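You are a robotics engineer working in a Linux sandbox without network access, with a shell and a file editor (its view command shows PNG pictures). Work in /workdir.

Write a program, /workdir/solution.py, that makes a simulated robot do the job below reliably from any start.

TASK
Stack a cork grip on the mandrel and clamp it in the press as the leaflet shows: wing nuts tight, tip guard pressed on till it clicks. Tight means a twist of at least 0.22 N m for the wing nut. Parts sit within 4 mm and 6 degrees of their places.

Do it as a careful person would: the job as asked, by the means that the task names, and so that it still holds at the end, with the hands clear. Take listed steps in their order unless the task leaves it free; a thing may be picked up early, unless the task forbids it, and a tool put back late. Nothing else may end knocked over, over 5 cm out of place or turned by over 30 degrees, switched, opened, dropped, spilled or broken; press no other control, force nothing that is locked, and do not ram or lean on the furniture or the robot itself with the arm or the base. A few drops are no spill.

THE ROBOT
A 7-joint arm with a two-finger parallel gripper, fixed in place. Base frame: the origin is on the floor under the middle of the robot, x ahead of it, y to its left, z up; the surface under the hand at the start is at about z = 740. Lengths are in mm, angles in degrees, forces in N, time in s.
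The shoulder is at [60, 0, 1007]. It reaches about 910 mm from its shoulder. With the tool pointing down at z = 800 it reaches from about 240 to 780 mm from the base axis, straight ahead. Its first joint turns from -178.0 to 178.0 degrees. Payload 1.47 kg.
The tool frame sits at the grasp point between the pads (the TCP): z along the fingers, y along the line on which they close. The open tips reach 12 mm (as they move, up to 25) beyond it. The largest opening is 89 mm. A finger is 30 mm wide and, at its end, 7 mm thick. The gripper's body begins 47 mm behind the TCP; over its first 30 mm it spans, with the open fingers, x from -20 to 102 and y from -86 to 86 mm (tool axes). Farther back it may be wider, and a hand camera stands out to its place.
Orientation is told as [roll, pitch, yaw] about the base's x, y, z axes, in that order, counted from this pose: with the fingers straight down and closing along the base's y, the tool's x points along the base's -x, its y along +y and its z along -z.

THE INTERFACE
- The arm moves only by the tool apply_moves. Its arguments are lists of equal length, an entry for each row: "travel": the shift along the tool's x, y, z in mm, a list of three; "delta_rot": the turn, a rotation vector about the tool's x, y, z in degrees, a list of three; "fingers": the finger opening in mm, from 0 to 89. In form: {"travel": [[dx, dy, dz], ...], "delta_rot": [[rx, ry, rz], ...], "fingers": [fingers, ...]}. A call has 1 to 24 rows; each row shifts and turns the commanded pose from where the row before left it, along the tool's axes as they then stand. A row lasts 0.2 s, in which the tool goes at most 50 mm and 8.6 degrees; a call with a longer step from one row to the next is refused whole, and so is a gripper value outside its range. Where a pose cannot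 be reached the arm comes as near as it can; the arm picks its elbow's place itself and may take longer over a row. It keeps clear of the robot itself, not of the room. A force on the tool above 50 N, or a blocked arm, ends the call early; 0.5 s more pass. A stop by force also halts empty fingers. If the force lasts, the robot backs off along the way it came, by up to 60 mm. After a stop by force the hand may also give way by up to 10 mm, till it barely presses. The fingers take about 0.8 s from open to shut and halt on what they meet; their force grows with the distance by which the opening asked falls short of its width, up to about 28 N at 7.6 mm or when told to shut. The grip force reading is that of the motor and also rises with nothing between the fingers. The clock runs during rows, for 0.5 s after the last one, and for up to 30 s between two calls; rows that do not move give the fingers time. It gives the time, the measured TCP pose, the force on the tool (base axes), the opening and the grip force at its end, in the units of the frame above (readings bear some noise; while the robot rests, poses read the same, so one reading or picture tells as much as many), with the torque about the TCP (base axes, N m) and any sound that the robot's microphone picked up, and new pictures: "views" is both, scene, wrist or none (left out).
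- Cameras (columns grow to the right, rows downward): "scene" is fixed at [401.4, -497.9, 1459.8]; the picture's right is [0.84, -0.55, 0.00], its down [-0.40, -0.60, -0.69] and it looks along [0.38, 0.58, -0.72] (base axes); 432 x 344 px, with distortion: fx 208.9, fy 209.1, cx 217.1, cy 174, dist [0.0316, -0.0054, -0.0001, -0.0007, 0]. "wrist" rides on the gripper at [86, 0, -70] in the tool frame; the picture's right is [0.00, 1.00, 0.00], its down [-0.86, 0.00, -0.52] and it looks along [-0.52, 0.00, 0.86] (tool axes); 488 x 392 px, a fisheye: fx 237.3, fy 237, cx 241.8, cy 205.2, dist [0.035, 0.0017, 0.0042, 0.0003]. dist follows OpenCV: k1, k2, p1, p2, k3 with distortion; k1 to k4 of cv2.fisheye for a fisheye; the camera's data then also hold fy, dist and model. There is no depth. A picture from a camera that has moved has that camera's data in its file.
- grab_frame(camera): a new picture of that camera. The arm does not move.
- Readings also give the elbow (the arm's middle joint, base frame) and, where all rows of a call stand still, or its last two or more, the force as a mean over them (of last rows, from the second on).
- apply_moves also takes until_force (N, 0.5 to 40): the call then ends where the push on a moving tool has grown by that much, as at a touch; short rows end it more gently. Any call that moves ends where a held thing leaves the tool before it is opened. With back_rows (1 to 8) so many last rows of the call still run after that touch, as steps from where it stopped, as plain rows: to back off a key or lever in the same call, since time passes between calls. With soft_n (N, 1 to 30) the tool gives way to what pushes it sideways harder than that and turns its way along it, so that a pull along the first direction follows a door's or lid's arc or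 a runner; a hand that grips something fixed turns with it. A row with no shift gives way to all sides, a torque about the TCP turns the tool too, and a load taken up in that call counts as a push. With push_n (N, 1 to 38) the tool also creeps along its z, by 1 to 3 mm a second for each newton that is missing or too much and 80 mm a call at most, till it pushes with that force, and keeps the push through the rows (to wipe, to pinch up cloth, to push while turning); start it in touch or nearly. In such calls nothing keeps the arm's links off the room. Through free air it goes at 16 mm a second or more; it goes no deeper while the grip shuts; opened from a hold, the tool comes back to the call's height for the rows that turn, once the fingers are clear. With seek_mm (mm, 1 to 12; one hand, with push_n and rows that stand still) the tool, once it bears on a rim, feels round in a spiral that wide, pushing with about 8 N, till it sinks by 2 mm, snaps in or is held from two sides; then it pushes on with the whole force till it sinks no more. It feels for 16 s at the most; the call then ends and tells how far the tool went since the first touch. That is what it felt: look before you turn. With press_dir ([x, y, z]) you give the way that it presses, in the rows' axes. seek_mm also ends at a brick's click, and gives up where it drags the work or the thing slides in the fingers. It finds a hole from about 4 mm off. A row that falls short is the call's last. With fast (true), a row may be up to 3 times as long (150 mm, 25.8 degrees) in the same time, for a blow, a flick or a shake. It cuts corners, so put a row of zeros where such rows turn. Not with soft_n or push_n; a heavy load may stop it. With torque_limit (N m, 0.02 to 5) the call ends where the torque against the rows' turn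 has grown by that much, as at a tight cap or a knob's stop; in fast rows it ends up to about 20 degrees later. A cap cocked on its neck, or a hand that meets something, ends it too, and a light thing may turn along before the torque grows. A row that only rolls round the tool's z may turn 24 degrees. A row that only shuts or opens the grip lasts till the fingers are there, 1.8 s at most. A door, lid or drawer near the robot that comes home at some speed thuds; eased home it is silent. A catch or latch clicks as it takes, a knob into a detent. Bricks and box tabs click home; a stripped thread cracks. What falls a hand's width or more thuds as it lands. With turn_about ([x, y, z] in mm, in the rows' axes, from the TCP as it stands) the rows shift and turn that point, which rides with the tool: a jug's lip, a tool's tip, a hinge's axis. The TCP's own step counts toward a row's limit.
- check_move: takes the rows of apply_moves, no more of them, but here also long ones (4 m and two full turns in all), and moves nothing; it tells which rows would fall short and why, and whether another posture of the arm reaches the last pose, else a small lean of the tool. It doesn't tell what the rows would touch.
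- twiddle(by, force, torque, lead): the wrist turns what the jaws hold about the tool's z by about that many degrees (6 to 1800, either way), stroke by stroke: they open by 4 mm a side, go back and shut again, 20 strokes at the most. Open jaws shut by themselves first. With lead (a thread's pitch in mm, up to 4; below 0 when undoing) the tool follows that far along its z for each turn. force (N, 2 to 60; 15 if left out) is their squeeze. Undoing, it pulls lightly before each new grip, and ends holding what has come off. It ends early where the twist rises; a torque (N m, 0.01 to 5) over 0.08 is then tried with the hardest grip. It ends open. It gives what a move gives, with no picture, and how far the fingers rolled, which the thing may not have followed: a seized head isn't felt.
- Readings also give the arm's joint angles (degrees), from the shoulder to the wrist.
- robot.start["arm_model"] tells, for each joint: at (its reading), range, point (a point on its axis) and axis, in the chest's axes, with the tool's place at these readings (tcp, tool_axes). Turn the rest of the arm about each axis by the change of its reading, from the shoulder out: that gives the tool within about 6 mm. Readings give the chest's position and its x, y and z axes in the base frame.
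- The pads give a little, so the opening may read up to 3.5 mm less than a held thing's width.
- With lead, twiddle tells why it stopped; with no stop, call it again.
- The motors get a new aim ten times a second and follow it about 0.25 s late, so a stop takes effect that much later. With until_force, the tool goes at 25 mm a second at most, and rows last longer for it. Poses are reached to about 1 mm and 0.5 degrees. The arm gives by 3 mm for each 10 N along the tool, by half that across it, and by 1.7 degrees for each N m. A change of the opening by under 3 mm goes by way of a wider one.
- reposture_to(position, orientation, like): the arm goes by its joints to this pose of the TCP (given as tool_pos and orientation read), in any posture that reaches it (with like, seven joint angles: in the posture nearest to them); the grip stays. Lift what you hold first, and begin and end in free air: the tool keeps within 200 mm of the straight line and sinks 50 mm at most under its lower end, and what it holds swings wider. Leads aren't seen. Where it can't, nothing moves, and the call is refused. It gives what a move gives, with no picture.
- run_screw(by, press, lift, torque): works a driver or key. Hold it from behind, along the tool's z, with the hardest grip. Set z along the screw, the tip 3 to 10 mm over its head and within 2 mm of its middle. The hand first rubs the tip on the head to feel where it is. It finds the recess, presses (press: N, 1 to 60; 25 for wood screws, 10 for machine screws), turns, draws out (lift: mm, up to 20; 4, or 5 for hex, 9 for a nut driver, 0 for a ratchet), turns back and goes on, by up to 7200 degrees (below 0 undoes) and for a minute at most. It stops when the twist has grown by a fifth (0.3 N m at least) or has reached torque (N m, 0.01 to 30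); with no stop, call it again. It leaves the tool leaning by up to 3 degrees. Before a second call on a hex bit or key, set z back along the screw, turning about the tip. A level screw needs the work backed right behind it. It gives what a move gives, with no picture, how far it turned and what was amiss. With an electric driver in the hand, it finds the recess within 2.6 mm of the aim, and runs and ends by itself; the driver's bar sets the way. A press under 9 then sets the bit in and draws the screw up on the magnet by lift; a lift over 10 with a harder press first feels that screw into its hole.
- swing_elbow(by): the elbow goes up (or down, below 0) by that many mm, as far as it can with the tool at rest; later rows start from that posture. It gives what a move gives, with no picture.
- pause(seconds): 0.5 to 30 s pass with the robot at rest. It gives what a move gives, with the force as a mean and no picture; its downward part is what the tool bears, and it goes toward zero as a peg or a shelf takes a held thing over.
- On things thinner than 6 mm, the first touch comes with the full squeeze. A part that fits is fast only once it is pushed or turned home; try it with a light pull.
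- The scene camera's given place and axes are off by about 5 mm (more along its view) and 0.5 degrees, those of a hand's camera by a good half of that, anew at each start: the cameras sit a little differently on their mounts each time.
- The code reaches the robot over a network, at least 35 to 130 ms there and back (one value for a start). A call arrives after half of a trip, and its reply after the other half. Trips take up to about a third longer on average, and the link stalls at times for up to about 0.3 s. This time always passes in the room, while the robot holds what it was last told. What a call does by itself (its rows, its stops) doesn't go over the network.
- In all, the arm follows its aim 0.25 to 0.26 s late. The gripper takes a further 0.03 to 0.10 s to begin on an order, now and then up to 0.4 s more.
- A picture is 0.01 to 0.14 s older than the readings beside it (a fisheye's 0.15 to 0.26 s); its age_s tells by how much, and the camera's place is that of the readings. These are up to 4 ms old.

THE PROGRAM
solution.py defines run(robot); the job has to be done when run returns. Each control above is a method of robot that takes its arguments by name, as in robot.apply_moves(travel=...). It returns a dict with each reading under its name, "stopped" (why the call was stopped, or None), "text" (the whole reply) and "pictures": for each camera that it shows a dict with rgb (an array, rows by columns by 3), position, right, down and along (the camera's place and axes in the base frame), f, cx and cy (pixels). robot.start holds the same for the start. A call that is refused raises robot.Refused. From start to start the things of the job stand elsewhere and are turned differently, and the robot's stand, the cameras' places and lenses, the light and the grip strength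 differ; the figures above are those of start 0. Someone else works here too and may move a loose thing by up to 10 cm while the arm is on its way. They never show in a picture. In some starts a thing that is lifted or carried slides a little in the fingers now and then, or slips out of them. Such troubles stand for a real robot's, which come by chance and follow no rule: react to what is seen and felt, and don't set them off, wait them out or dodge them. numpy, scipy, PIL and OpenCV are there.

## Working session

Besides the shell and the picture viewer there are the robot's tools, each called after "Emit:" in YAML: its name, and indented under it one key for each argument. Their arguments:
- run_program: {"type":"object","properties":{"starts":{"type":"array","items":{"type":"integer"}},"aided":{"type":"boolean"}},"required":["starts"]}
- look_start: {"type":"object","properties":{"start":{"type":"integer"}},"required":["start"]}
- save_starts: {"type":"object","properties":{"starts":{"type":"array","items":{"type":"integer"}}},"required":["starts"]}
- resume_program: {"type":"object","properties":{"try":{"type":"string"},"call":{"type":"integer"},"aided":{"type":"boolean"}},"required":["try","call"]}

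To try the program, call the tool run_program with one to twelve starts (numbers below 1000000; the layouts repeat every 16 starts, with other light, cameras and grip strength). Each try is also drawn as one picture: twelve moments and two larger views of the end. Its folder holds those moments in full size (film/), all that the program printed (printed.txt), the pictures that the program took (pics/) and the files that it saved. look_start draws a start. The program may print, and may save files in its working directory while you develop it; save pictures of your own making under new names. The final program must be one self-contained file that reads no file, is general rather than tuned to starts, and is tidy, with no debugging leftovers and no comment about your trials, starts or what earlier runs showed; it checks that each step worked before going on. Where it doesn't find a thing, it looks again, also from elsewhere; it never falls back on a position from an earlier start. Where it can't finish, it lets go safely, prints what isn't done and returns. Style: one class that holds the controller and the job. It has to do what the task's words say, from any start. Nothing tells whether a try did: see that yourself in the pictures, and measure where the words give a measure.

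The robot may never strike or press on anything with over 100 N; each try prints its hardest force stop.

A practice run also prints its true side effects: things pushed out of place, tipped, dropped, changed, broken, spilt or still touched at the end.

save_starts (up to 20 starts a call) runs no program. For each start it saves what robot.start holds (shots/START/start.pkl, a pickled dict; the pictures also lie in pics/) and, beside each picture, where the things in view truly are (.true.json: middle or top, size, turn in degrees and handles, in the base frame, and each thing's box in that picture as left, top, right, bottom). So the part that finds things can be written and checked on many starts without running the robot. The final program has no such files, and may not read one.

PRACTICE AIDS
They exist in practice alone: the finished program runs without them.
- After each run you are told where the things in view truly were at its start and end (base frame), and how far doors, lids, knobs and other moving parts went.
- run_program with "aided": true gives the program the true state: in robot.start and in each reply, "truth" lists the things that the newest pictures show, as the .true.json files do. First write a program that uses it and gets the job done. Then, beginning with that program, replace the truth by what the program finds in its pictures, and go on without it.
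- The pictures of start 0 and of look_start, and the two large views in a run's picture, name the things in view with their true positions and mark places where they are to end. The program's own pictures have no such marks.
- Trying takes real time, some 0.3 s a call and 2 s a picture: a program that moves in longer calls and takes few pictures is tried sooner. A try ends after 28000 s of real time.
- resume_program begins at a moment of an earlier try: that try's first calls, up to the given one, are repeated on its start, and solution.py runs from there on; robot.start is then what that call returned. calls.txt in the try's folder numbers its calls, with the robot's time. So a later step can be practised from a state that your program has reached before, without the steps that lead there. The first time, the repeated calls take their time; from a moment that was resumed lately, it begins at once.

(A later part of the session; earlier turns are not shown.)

View /tmp/sc0.png

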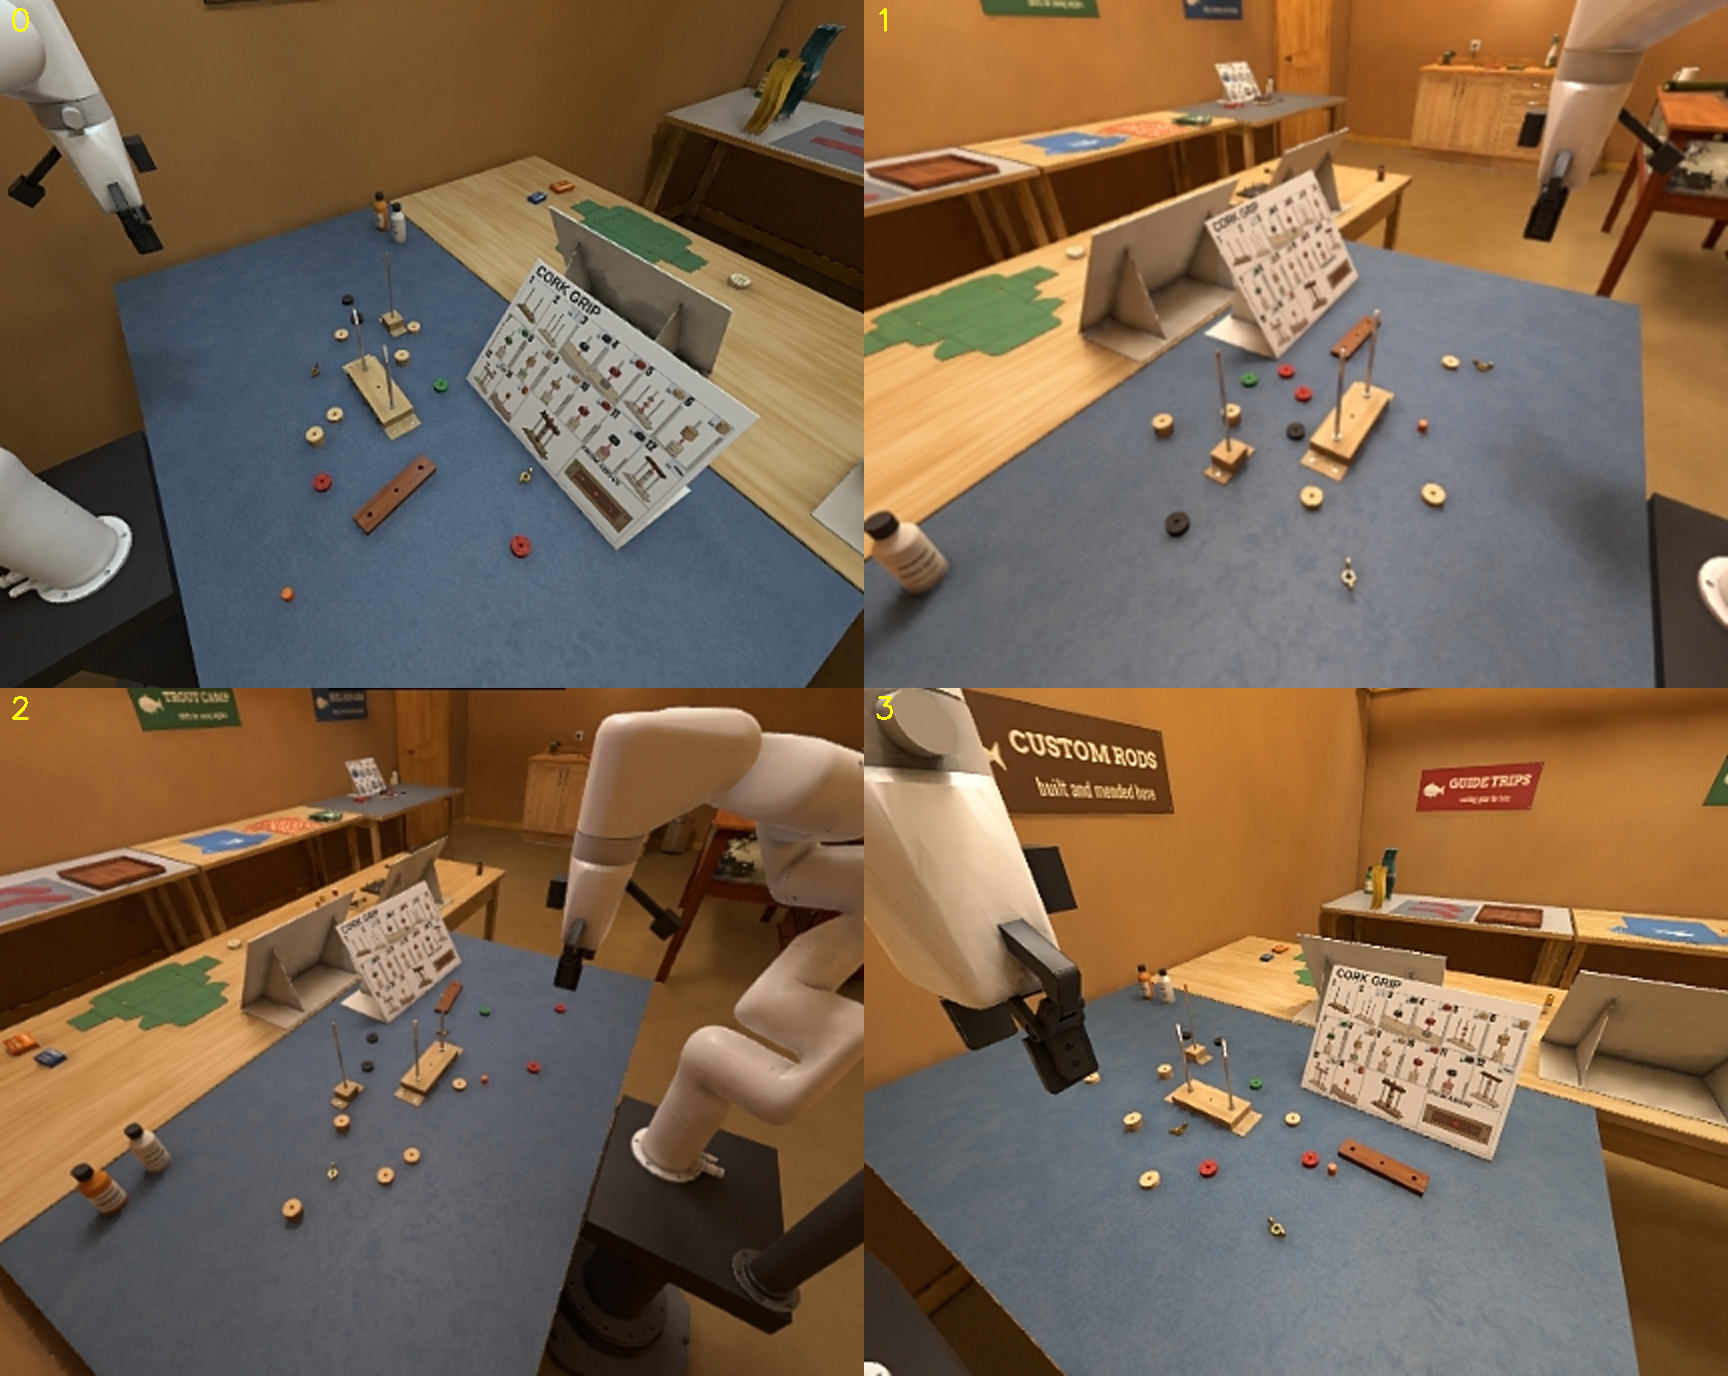

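View /tmp/wr.png

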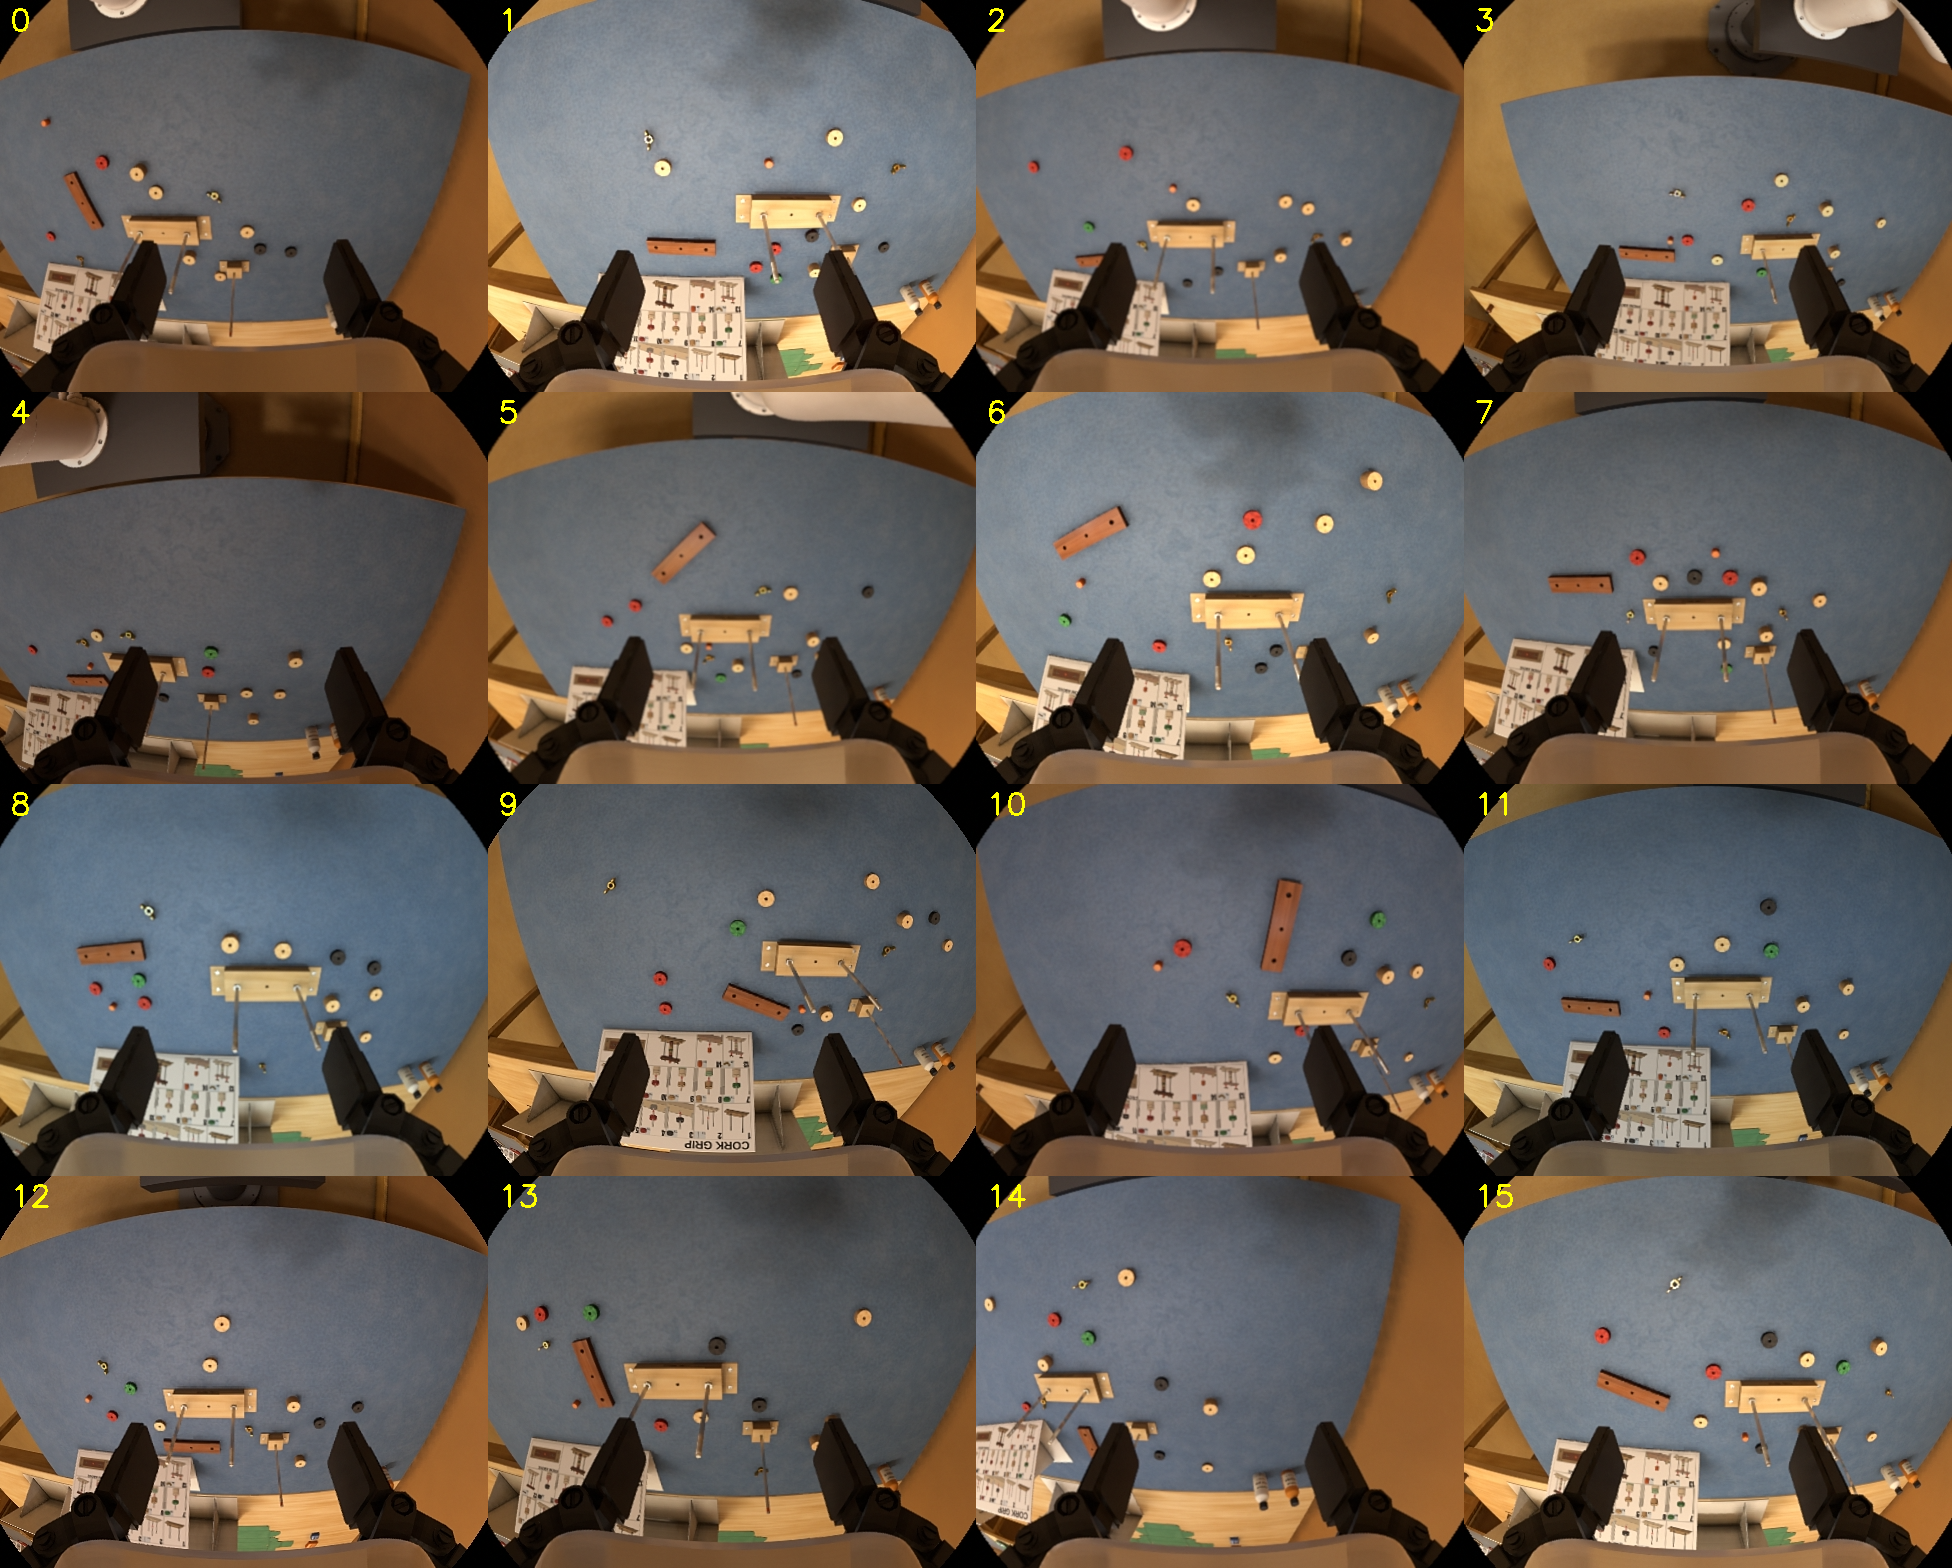

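```bash
cd /workdir; python -c "
import json
for s in range(16):
    t={}
    for cam in ['scene','wrist']:
        for o in json.load(open(f'shots/{s}/pics/000_{cam}.true.json'))['things']:
            t[(o['name'],tuple(o['centre']))]=o
    print(s,len(t),'; '.join(f\"{o['name'].replace(' cork ring','')} {int(o['centre'][0])},{int(o['centre'][1])}\"+(f\" y{o['yaw']:.0f}\" if 'ring' not in o['name'] else '')+(f\" t{o['tilt']}\" if o['tilt'] else '') for k,o in sorted(t.items())))
"
```

```text
0 15 black 664,267; black 676,349; green 721,-28; long 444,-3; long 689,83; plain 497,28; plain 606,233; plain 766,159; press bar 521,-184 y12; red 418,-94; red 643,-374; steel mandrel 731,198 y90 t1; tip guard 306,-232 y137; wing nut 508,160 y52; wing nut 730,-289 y12
1 15 black 673,46; black 723,275; green 819,-23; long 785,76; long 868,154; plain 437,50; plain 502,-278; plain 585,145; press bar 703,-263 y88; red 709,-41; red 771,-81; steel mandrel 731,148 y90 t1; tip guard 493,-75 y-137; wing nut 444,-299 y2; wing nut 490,220 y-59
2 15 black 747,101; black 804,4; green 585,-264; long 628,471; long 679,277; plain 505,267; plain 512,42; plain 525,330; press bar 714,-277 y100; red 376,-105; red 392,-389; steel mandrel 731,198 y90 t1; tip guard 466,-3 y-47; wing nut 619,377 y-55; wing nut 643,-109 y37
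3 14 black 844,255; green 761,-62; long 525,82; long 681,159; plain 448,-56; plain 580,304; plain 702,-201; press bar 683,-405 y87; red 517,-130; red 629,-283; steel mandrel 781,148 y90 t1; tip guard 628,-330 y11; wing nut 485,-302 y-104; wing nut 559,-13 y158
4 15 black 709,-29; black 737,54; green 540,213; long 558,409; long 829,320; plain 501,-72; plain 695,298; plain 705,390; press bar 692,-193 y100; red 585,-374; red 609,200; steel mandrel 731,198 y90 t1; tip guard 620,-147 y85; wing nut 494,20 y-98; wing nut 529,-128 y69
5 14 black 494,293; black 788,151; green 799,-84; long 638,165; long 735,-34; plain 499,83; plain 674,-176; plain 711,209; press bar 405,-162 y133; red 536,-294; red 589,-390; steel mandrel 731,98 y90 t1; wing nut 492,17 y110; wing nut 712,-117 y-58
6 15 black 718,106; black 779,76; green 635,-399; long 328,239; long 680,351; plain 418,159; plain 482,19; plain 529,-41; press bar 433,-272 y110; red 418,28; red 703,-166; steel mandrel 731,198 y90 t1; tip guard 534,-316 y-23; wing nut 564,365 y174; wing nut 688,-8 y20
7 15 black 510,84; black 723,-29; green 791,163; long 529,218; long 661,252; plain 522,13; plain 569,374; plain 694,152; press bar 520,-181 y89; red 462,-30; red 511,158; steel mandrel 731,248 y90 t1; tip guard 456,127 y141; wing nut 603,287 y-139; wing nut 605,-70 y157
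8 15 black 540,176; black 562,269; green 594,-245; long 512,-42; long 650,180; plain 528,59; plain 628,293; plain 764,309; press bar 527,-301 y92; red 615,-367; red 654,-243; steel mandrel 731,198 y90 t1; tip guard 665,-331 y94; wing nut 445,-195 y-142; wing nut 861,36 y-154
9 15 black 474,299; black 806,-23; green 536,-188; long 491,195; long 749,40; plain 418,90; plain 474,-134; plain 540,383; press bar 718,-139 y66; red 652,-362; red 736,-362; steel mandrel 731,148 y90 t1; tip guard 736,-25 y-42; wing nut 434,-444 y137; wing nut 570,171 y-53
10 15 black 483,-86; black 806,-77; green 400,-40; long 515,16; long 745,-32; plain 505,116; plain 754,-202; plain 804,260; press bar 431,-235 y-7; red 471,-407; red 663,-153; steel mandrel 731,48 y90 t1; tip guard 504,-455 y-49; wing nut 578,-314 y44; wing nut 591,210 y-35
11 15 black 404,17; black 798,180; green 498,32; long 586,246; long 635,131; plain 484,-74; plain 530,-169; plain 751,299; press bar 644,-406 y86; red 518,-490; red 725,-216; steel mandrel 731,98 y90 t1; tip guard 609,-245 y99; wing nut 461,-392 y-81; wing nut 726,-59 y-128
12 15 black 673,370; black 724,269; green 610,-220; long 653,185; long 873,235; plain 452,20; plain 547,-10; plain 731,-165; press bar 809,-86 y-91; red 703,-306; red 782,-250; steel mandrel 781,148 y90 t1; tip guard 643,-365 y-135; wing nut 544,-279 y-157; wing nut 741,78 y-151
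13 15 black 529,-43; black 662,42; green 453,-281; long 712,219; long 774,194; plain 455,-475; plain 462,229; plain 693,-82; press bar 588,-312 y7; red 441,-410; red 722,-178; steel mandrel 731,48 y90 t1; tip guard 668,-390 y-111; wing nut 511,-422 y-74; wing nut 885,66 y-65
14 15 black 592,73; black 833,33; green 476,-79; long 529,-219; long 650,183; plain 357,29; plain 362,-363; plain 882,170; press bar 818,-176 y2; red 426,-159; red 673,-367; steel mandrel 731,-2 y90 t1; tip guard 377,-457 y108; wing nut 360,-70 y98; wing nut 650,-286 y-172
15 15 black 521,-104; black 821,-82; green 578,78; long 522,157; long 763,23; plain 561,-17; plain 723,-240; plain 807,264; press bar 638,-388 y65; red 507,-433; red 591,-212; steel mandrel 781,98 y90 t1; tip guard 774,-131 y37; wing nut 415,-281 y136; wing nut 651,253 y58
```

Emit:
look_start:
  start: 3

```text
t: 0.0
tool_pos: [303.3, -232.6, 1170.5]
orientation: [0.0, 0.0, 0.0]
force: [-0.1, 0.4, -0.9]
torque: [-0.01, 0.0, -0.01]
finger_gap: 88.8
grip_force: 0.1
joint angles: [-35.8, -23.7, -5.6, 106.2, -2.3, 97.4, 138.8]
elbow: [-0.0, 36.1, 1295.8]
chest position: [0.3, 0.0, 1007.0]
chest axes: [[1.0, 0.0004, 0.0], [-0.0004, 1.0, 0.0], [0.0, 0.0, 1.0]]
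pictures: runs/002_start3/pics/000_scene.png, runs/002_start3/pics/000_wrist.png
```

```bash
cd /workdir; ls -R runs | head -30; python -c "
import cv2
print(cv2.imread('runs/002_start3/pics/000_scene.png').shape)"
```

```text
runs:
002_start3

runs/002_start3:
pics

runs/002_start3/pics:
000_scene.json
000_scene.png
000_wrist.json
000_wrist.png
(344, 432, 3)
```

View /workdir/runs/002_start3/pics/000_scene.png

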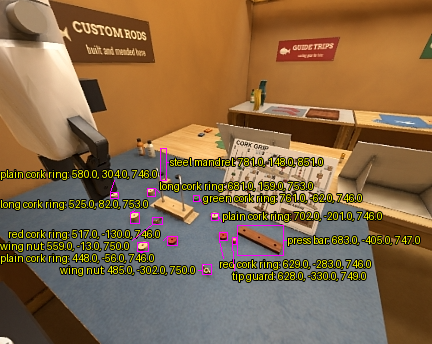

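```bash
mkdir -p /workdir/dev; cd /workdir; cat > dev/cam.py <<'EOF'
import numpy as np, cv2, json
class Cam:
    def __init__(s,d):
        s.p=np.array(d['position'],float); s.R=np.array([d['right'],d['down'],d['along']],float)
        s.f=np.array([d['f'],d.get('fy',d['f'])]); s.c=np.array([d['cx'],d['cy']]); s.k=np.array(d['dist'],float); s.fish=d['model']=='fisheye'
        s.K=np.array([[s.f[0],0,s.c[0]],[0,s.f[1],s.c[1]],[0,0,1]])
    def proj(s,P):
        P=np.asarray(P,float); q=(P-s.p)@s.R.T
        if s.fish:
            r=np.hypot(q[...,0],q[...,1]); t=np.arctan2(r,q[...,2]); t2=t*t
            td=t*(1+t2*(s.k[0]+t2*(s.k[1]+t2*(s.k[2]+t2*s.k[3]))))
            return q[...,:2]*(td/np.maximum(r,1e-9))[...,None]*s.f+s.c
        x=q[...,0]/q[...,2];y=q[...,1]/q[...,2];r2=x*x+y*y;k=s.k
        g=1+r2*(k[0]+r2*(k[1]+r2*k[4]))
        return np.stack([x*g+2*k[2]*x*y+k[3]*(r2+2*x*x),y*g+k[2]*(r2+2*y*y)+2*k[3]*x*y],-1)*s.f+s.c
    def ray(s,uv):
        uv=np.asarray(uv,float)
        if s.fish:
            m=(uv-s.c)/s.f; td=np.linalg.norm(m,axis=-1); t=td.copy()
            for _ in range(12):
                t2=t*t; t=td/(1+t2*(s.k[0]+t2*(s.k[1]+t2*(s.k[2]+t2*s.k[3]))))
            d=np.concatenate([m*(np.sin(t)/np.maximum(td,1e-9))[...,None],np.cos(t)[...,None]],-1)
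        else:
            m=cv2.undistortPoints(uv.reshape(-1,1,2),s.K,s.k).reshape(uv.shape)
            d=np.concatenate([m,np.ones(m.shape[:-1]+(1,))],-1); d/=np.linalg.norm(d,axis=-1,keepdims=True)
        return d@s.R
    def hit(s,uv,z):
        d=s.ray(uv); return s.p+d*((z-s.p[2])/d[...,2])[...,None]
def load(path):
    return Cam(json.load(open(path+'.json'))), cv2.imread(path+'.png')
def tri(pairs):
    A=np.zeros((3,3));b=np.zeros(3)
    for c,uv in pairs:
        d=c.ray(uv);M=np.eye(3)-np.outer(d,d);A+=M;b+=M@c.p
    return np.linalg.solve(A,b)
EOF
cd dev; python -c "
from cam import *
np.set_printoptions(precision=1,suppress=True)
c0,_=load('../shots/0/pics/000_scene');c1,_=load('../shots/1/pics/000_scene');c3,_=load('../shots/3/pics/000_scene');w,_=load('../shots/0/pics/000_wrist')
print(c0.hit(np.array([[700,568],[925,825]])/3-.33,740))
print(c3.hit((np.array([[1302,1087],[1490,1160]])-[864,688])/2-.25,740))
print(c1.hit((np.array([[1278,357],[1358,283]])-[864,0])/2-.25,740))
print('TL',tri([(c0,np.array([808,388])/3-.33),(c1,np.array([1203-864,224])/2-.25)]))
print('TR',tri([(c0,np.array([1138,623])/3-.33),(c1,np.array([1312-864,170])/2-.25)]))
for a,b in [((568,580),(489,699)),((533,467),(512,879)),((547,552),(561,703)),((588,610),(420,698)),((589,472),(702,822)),((581,379),(692,1006))]:
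  print(tri([(c0,np.array(a)/3-.33),(w,np.array(b)/3-.33)]))
"

```

```text
[[ 786.9  -39.8  740. ]
 [ 777.5 -461.7  740. ]]
[[ 819.7 -165.7  740. ]
 [ 810.  -577.   740. ]]
[[ 818.2 -110.4  740. ]
 [ 814.  -490.8  740. ]]
TL [ 923.4  -55.2 1016.6]
TR [ 935.8 -461.5 1007.5]
[603.8  30.7 759.7]
[605.8  89.5 931.5]
[602.4  91.5 763.4]
[602.7 -30.3 760.9]
[734.1 201.3 769.6]
[735.8 198.1 949.2]
```

```bash
cd /workdir; cat > dev/base.py <<'EOF'
import numpy as np, cv2, time, os, pickle
from scipy.spatial.transform import Rotation as Rot
R0=np.diag([-1.,1.,-1.])
def ori(roll=0,pitch=0,yaw=0):
    return Rot.from_euler('xyz',[roll,pitch,yaw],degrees=True).as_matrix()@R0
class B:
    def __init__(s,robot):
        s.robot=robot; s.take(robot.start); s.gap=89.0
    def take(s,r):
        s.r=r; s.p=np.array(r['tool_pos'],float); s.R=ori(*r['orientation']); return r
    def show(s,tag=''):
        r=s.r
        print(tag,'t',r['t'],r['tool_pos'],r['orientation'],'F',r['force'],'T',r['torque'],'gap',r['finger_gap'],r['grip_force'],'J',r['joint angles'],r['stopped'],r.get('sound',''))
    def rows(s,p,R,step=45,turn=8):
        rv=Rot.from_matrix(s.R.T@R).as_rotvec(degrees=True); d=np.array(p,float)-s.p
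        n=int(max(1,np.ceil(np.linalg.norm(d)/step),np.ceil(np.linalg.norm(rv)/turn)))
        tr=[];ro=[];Rc=s.R
        for i in range(n):
            tr.append((Rc.T@d/n).tolist()); ro.append((rv/n).tolist()); Rc=Rc@Rot.from_rotvec(rv/n,degrees=True).as_matrix()
        return tr,ro
    def go(s,p,R=None,gap=None,views='none',step=45,still=0,**k):
        if R is None: R=s.R
        if gap is not None: s.gap=float(gap)
        while True:
            tr,ro=s.rows(p,R,step)
            tr+= [[0,0,0]]*still; ro+=[[0,0,0]]*still
            last=len(tr)<=24
            s.take(s.robot.apply_moves(travel=tr[:24],delta_rot=ro[:24],fingers=[s.gap]*len(tr[:24]),views=views if last else 'none',**k))
            if last or s.r['stopped']: return s.r
    def step(s,d,n=1,rot=(0,0,0),gap=None,views='none',still=0,**k):
        if gap is not None: s.gap=float(gap)
        t=(s.R.T@np.array(d,float)/n).tolist()
        return s.take(s.robot.apply_moves(travel=[t]*n+[[0,0,0]]*still,delta_rot=[[x/n for x in rot]]*n+[[0,0,0]]*still,fingers=[s.gap]*(n+still),views=views,**k))
EOF
cat dev/base.py > solution.py; cat >> solution.py <<'EOF'
def run(robot):
    b=B(robot); print(os.getcwd(), os.path.exists('/workdir/dev/base.py'), [a for a in dir(robot) if not a.startswith('_')])
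    b.go([450,-250,1100]); b.show()
    print(b.r['text']); print(b.r.keys())
    R=ori(0,-40,0)
    n=np.array([-0.88,0,0.47]); up=np.array([0.47,0,0.88])
    for (v,y,dist) in [(160,-250,330),(230,-110,200),(230,-250,200),(230,-390,200),(110,-390,200),(110,-250,200),(110,-130,200)]:
        c=np.array([783,y,740])+up*v+n*dist
        p=c-R@np.array([86,0,-70])
        b.go(p,R,views='wrist',still=2); print(p); b.show()
EOF
```

```text
(no output)
```

Emit:
run_program:
  starts: [0]
  aided: true

```text
start 0: the program ran to its end; ended at 15 s after 8 calls; force stops 0; side effects: none; picture: runs/003_start0/film.png
truly, at the start (base frame, mm): steel mandrel middle [731.0, 198.0, 851.0], turned 90.0 degrees; black cork ring middle [664.0, 267.0, 746.0], turned -89.0 degrees; red cork ring middle [643.0, -374.0, 746.0], turned -79.0 degrees; plain cork ring middle [766.0, 159.0, 746.0], turned 92.0 degrees; plain cork ring middle [497.0, 28.0, 746.0], turned -106.0 degrees; long cork ring middle [689.0, 83.0, 753.0], turned 4.0 degrees; green cork ring middle [721.0, -28.0, 746.0], turned 134.0 degrees; long cork ring middle [444.0, -3.0, 753.0], turned -173.0 degrees; plain cork ring middle [606.0, 233.0, 746.0], turned -105.0 degrees; red cork ring middle [418.0, -94.0, 746.0], turned -139.0 degrees; black cork ring middle [676.0, 349.0, 746.0], turned 50.0 degrees; press bar middle [521.0, -184.0, 747.0], turned 12.0 degrees; wing nut middle [508.0, 160.0, 750.0], turned 52.0 degrees; wing nut middle [730.0, -289.0, 750.0], turned 12.0 degrees; tip guard middle [306.0, -232.0, 749.0], turned 137.0 degrees
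truly, at the end (base frame, mm): black cork ring middle [664.0, 267.0, 746.0], turned -89.0 degrees; red cork ring middle [643.0, -374.0, 746.0], turned -79.0 degrees; plain cork ring middle [766.0, 159.0, 746.0], turned 92.0 degrees; long cork ring middle [689.0, 83.0, 753.0], turned 4.0 degrees; green cork ring middle [721.0, -28.0, 746.0], turned 134.0 degrees; plain cork ring middle [606.0, 233.0, 746.0], turned -105.0 degrees; black cork ring middle [676.0, 349.0, 746.0], turned 50.0 degrees; press bar middle [521.0, -184.0, 747.0], turned 12.0 degrees; wing nut middle [508.0, 160.0, 750.0], turned 52.0 degrees; wing nut middle [730.0, -289.0, 750.0], turned 12.0 degrees; cork grip leaflet middle [869.0, -254.0, 873.0], turned -91.0 degrees; mailer leaflet middle [1141.0, -120.0, 873.0], turned 90.0 degrees
/workdir/runs/003_start0 True ['Refused', 'start']
 t 3.5 [449.1, -246.9, 1102.6] [0.0, 0.0, 0.1] F [-0.1, 0.6, 0.1] T [-0.01, 0.01, 0.0] gap 88.6 0.1 J [76.2, -51.7, -65.9, 94.1, -48.2, 106.0, -175.2] None 
t: 3.5
tool_pos: [449.1, -246.9, 1102.6]
orientation: [0.0, 0.0, 0.1]
force: [-0.1, 0.6, 0.1]
torque: [-0.01, 0.01, 0.0]
finger_gap: 88.6
grip_force: 0.1
joint angles: [76.2, -51.7, -65.9, 94.1, -48.2, 106.0, -175.2]
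elbow: [54.3, -219.5, 1204.5]
joints allow a turn about the tool's z of: [360.0, -10.0]
chest position: [0.0, -0.1, 1006.9]
chest axes: [[1.0, 0.0, 0.0], [0.0, 1.0, 0.0], [0.0, 0.0, 1.0]]
dict_keys(['stopped', 'text', 't', 'tool_pos', 'orientation', 'force', 'torque', 'finger_gap', 'grip_force', 'joint angles', 'elbow', "joints allow a turn about the tool's z of", 'chest position', 'chest axes', 'truth', 'pictures'])
[ 678.67495479 -250.         1037.55662341]
 t 6.4 [681.8, -253.7, 1037.2] [0.2, -40.0, -0.1] F [1.1, -0.4, -0.4] T [-0.01, -0.02, -0.02] gap 88.6 0.1 J [91.7, -68.0, -82.4, 97.1, -75.6, 55.1, -166.6] None 
[ 825.97495479 -110.         1038.05662341]
 t 8.4 [824.9, -110.0, 1036.5] [-0.4, -39.9, 0.0] F [-0.3, -0.9, -0.1] T [0.02, 0.02, 0.01] gap 88.6 0.0 J [128.5, -66.6, -93.2, 70.0, -81.6, 57.6, -157.4] None 
[ 825.97495479 -250.         1038.05662341]
 t 9.9 [825.0, -238.2, 1038.2] [0.2, -40.3, 0.2] F [0.8, 0.1, -0.4] T [-0.02, 0.01, -0.01] gap 88.6 0.1 J [127.9, -78.5, -77.7, 55.0, -90.2, 66.4, -175.6] None 
[ 825.97495479 -390.         1038.05662341]
 t 10.6 [825.2, -239.2, 1037.8] [0.0, -40.2, 0.2] F [-0.3, 0.2, -0.6] T [0.03, 0.01, 0.0] gap 88.6 0.0 J [128.0, -78.5, -77.9, 54.7, -90.2, 66.4, -175.7] None 
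[ 769.57495479 -390.          932.45662341]
 t 11.5 [821.3, -249.2, 1031.7] [0.0, -40.2, -0.3] F [-0.1, 0.3, -0.7] T [0.0, -0.03, 0.01] gap 88.6 0.1 J [126.2, -77.3, -81.2, 55.8, -87.1, 64.2, -175.6] None 
[ 769.57495479 -250.          932.45662341]
 t 13.1 [769.9, -247.0, 933.4] [0.3, -39.9, -0.2] F [0.1, -0.6, -1.1] T [0.02, -0.01, 0.0] gap 88.6 0.1 J [109.3, -83.6, -86.7, 81.7, -92.8, 55.2, -166.1] None 
[ 769.57495479 -130.          932.45662341]
 t 14.7 [768.9, -133.1, 932.3] [0.0, -40.1, -0.2] F [-0.8, -0.4, -0.7] T [-0.01, 0.01, 0.03] gap 88.6 0.1 J [112.3, -80.6, -88.0, 92.6, -100.0, 55.9, -148.9] None
```

```bash
cd /workdir; ls runs/003_start0 runs/003_start0/pics; cat runs/003_start0/calls.txt; python -c "
import cv2,glob,numpy as np
fs=sorted(glob.glob('runs/003_start0/pics/*wrist.png'))
ims=[cv2.resize(cv2.rotate(cv2.imread(f),cv2.ROTATE_180),None,fx=2,fy=2,interpolation=cv2.INTER_CUBIC) for f in fs]
print(fs)
ims=ims[-7:]
cv2.imwrite('/tmp/a.png',np.vstack([np.hstack([ims[0],ims[1]]),np.hstack([ims[2],ims[5]])]))
"
```

```text
runs/003_start0:
calls.txt
film
film.png
pics
printed.txt
solution.py

runs/003_start0/pics:
000_scene.json
000_scene.png
000_wrist.json
000_wrist.png
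002_wrist.json
002_wrist.png
004_wrist.json
004_wrist.png
005_wrist.json
005_wrist.png
006_wrist.json
006_wrist.png
007_wrist.json
007_wrist.png
009_wrist.json
009_wrist.png
010_wrist.json
010_wrist.png
1 3.5 s apply_moves
2 6.4 s apply_moves
3 8.4 s apply_moves
4 9.9 s apply_moves
5 10.6 s apply_moves
6 11.5 s apply_moves
7 13.1 s apply_moves
8 14.7 s apply_moves
['runs/003_start0/pics/000_wrist.png', 'runs/003_start0/pics/002_wrist.png', 'runs/003_start0/pics/004_wrist.png', 'runs/003_start0/pics/005_wrist.png', 'runs/003_start0/pics/006_wrist.png', 'runs/003_start0/pics/007_wrist.png', 'runs/003_start0/pics/009_wrist.png', 'runs/003_start0/pics/010_wrist.png']
```

View /tmp/a.png

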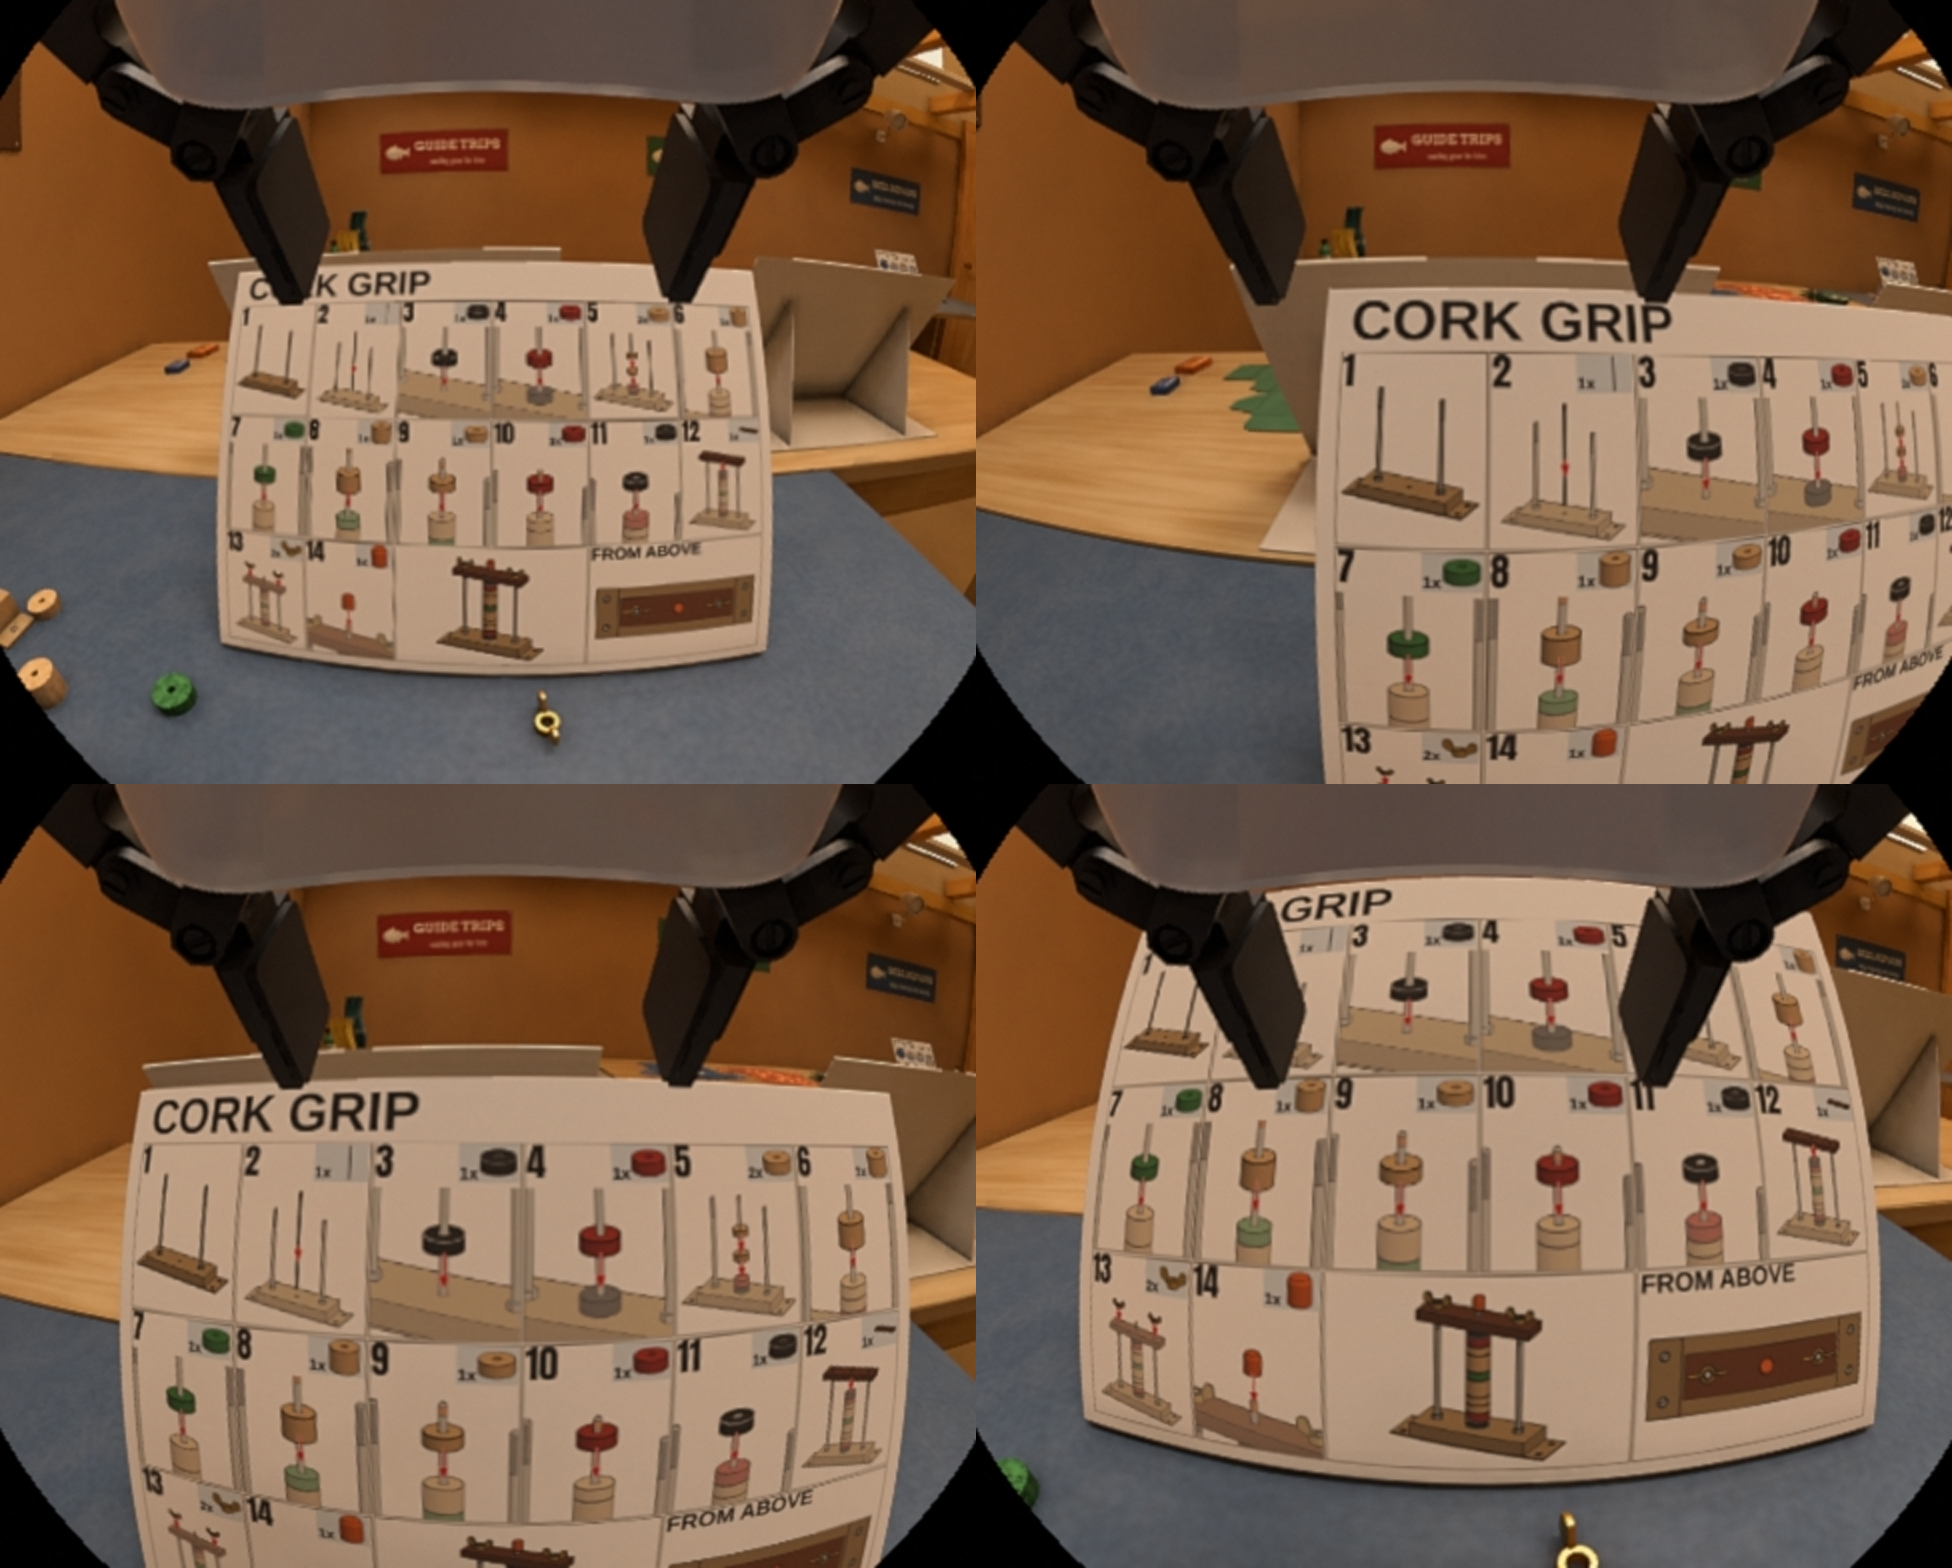

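```bash
cd /workdir; cat dev/base.py > solution.py; cat >> solution.py <<'EOF'
def run(robot):
    b=B(robot)
    def repo(p,R,like):
        o=Rot.from_matrix(R@R0.T).as_euler('xyz',degrees=True)
        try:
            b.take(robot.reposture_to(position=[float(x) for x in p],orientation=[float(x) for x in o],like=like)); b.show('repo'); print(b.r['text'])
        except robot.Refused as e: print('refused',e)
    repo([450,0,1120],ori(0,0,180),[0,-10,0,100,0,90,0])
    c=robot.start['pictures']['scene']
    z=c['right']; 
    for x in (-c['down'],c['along']):
        R=np.stack([x,np.cross(z,x),z],1); R=Rot.from_matrix(R).as_matrix()
        p=c['position']+c['along']*330+z*130
        b.go(p,R,views='scene',still=3); b.show()
        b.go(p,R,views='both',still=6,gap=32); b.show()
        b.gap=89.
    b.go([450,0,1120],ori(0,0,180)); b.show()
    repo([450,0,1120],ori(0,0,180),[0,-10,0,100,0,90,0])
    for p,yaw in [([603,30,1000],180),([560,30,975],180),([603,30,990],90),([603,30,990],270),([690,198,985],180),([508,160,790],250),([508,160,790],160),([497,28,790],270),([450,-184,830],180),([306,-232,780],180)]:
        if p[2]<900 or b.p[2]<900:
            b.go([b.p[0],b.p[1],1000]); b.go([p[0],p[1],1000],ori(0,0,yaw)); 
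        b.go(p,ori(0,0,yaw),views='wrist',still=2); print(p); b.show()
    for g in (60,32,16,6,0):
        b.step([0,0,0],n=5,gap=g,views='wrist'); b.show()
EOF
cd dev; python -c "
from cam import *
ims=[]
for s in range(16):
    im=cv2.imread(f'../shots/{s}/pics/000_scene.png')
    c,_=load(f'../shots/{s}/pics/000_scene')
    u,v=np.meshgrid(np.linspace(60,-640,480),np.linspace(340,-40,260))
    P=np.stack([800+0.47*v,u,740+0.88*v],-1)
    m=c.proj(P).astype(np.float32)
    o=cv2.remap(im,m,None,cv2.INTER_CUBIC); cv2.putText(o,str(s),(10,30),0,1,(0,255,255),2); ims.append(o)
cv2.imwrite('/tmp/a.png',np.vstack([np.hstack(ims[i*4:i*4+4]) for i in range(4)]))
"
```

```text
(no output)
```

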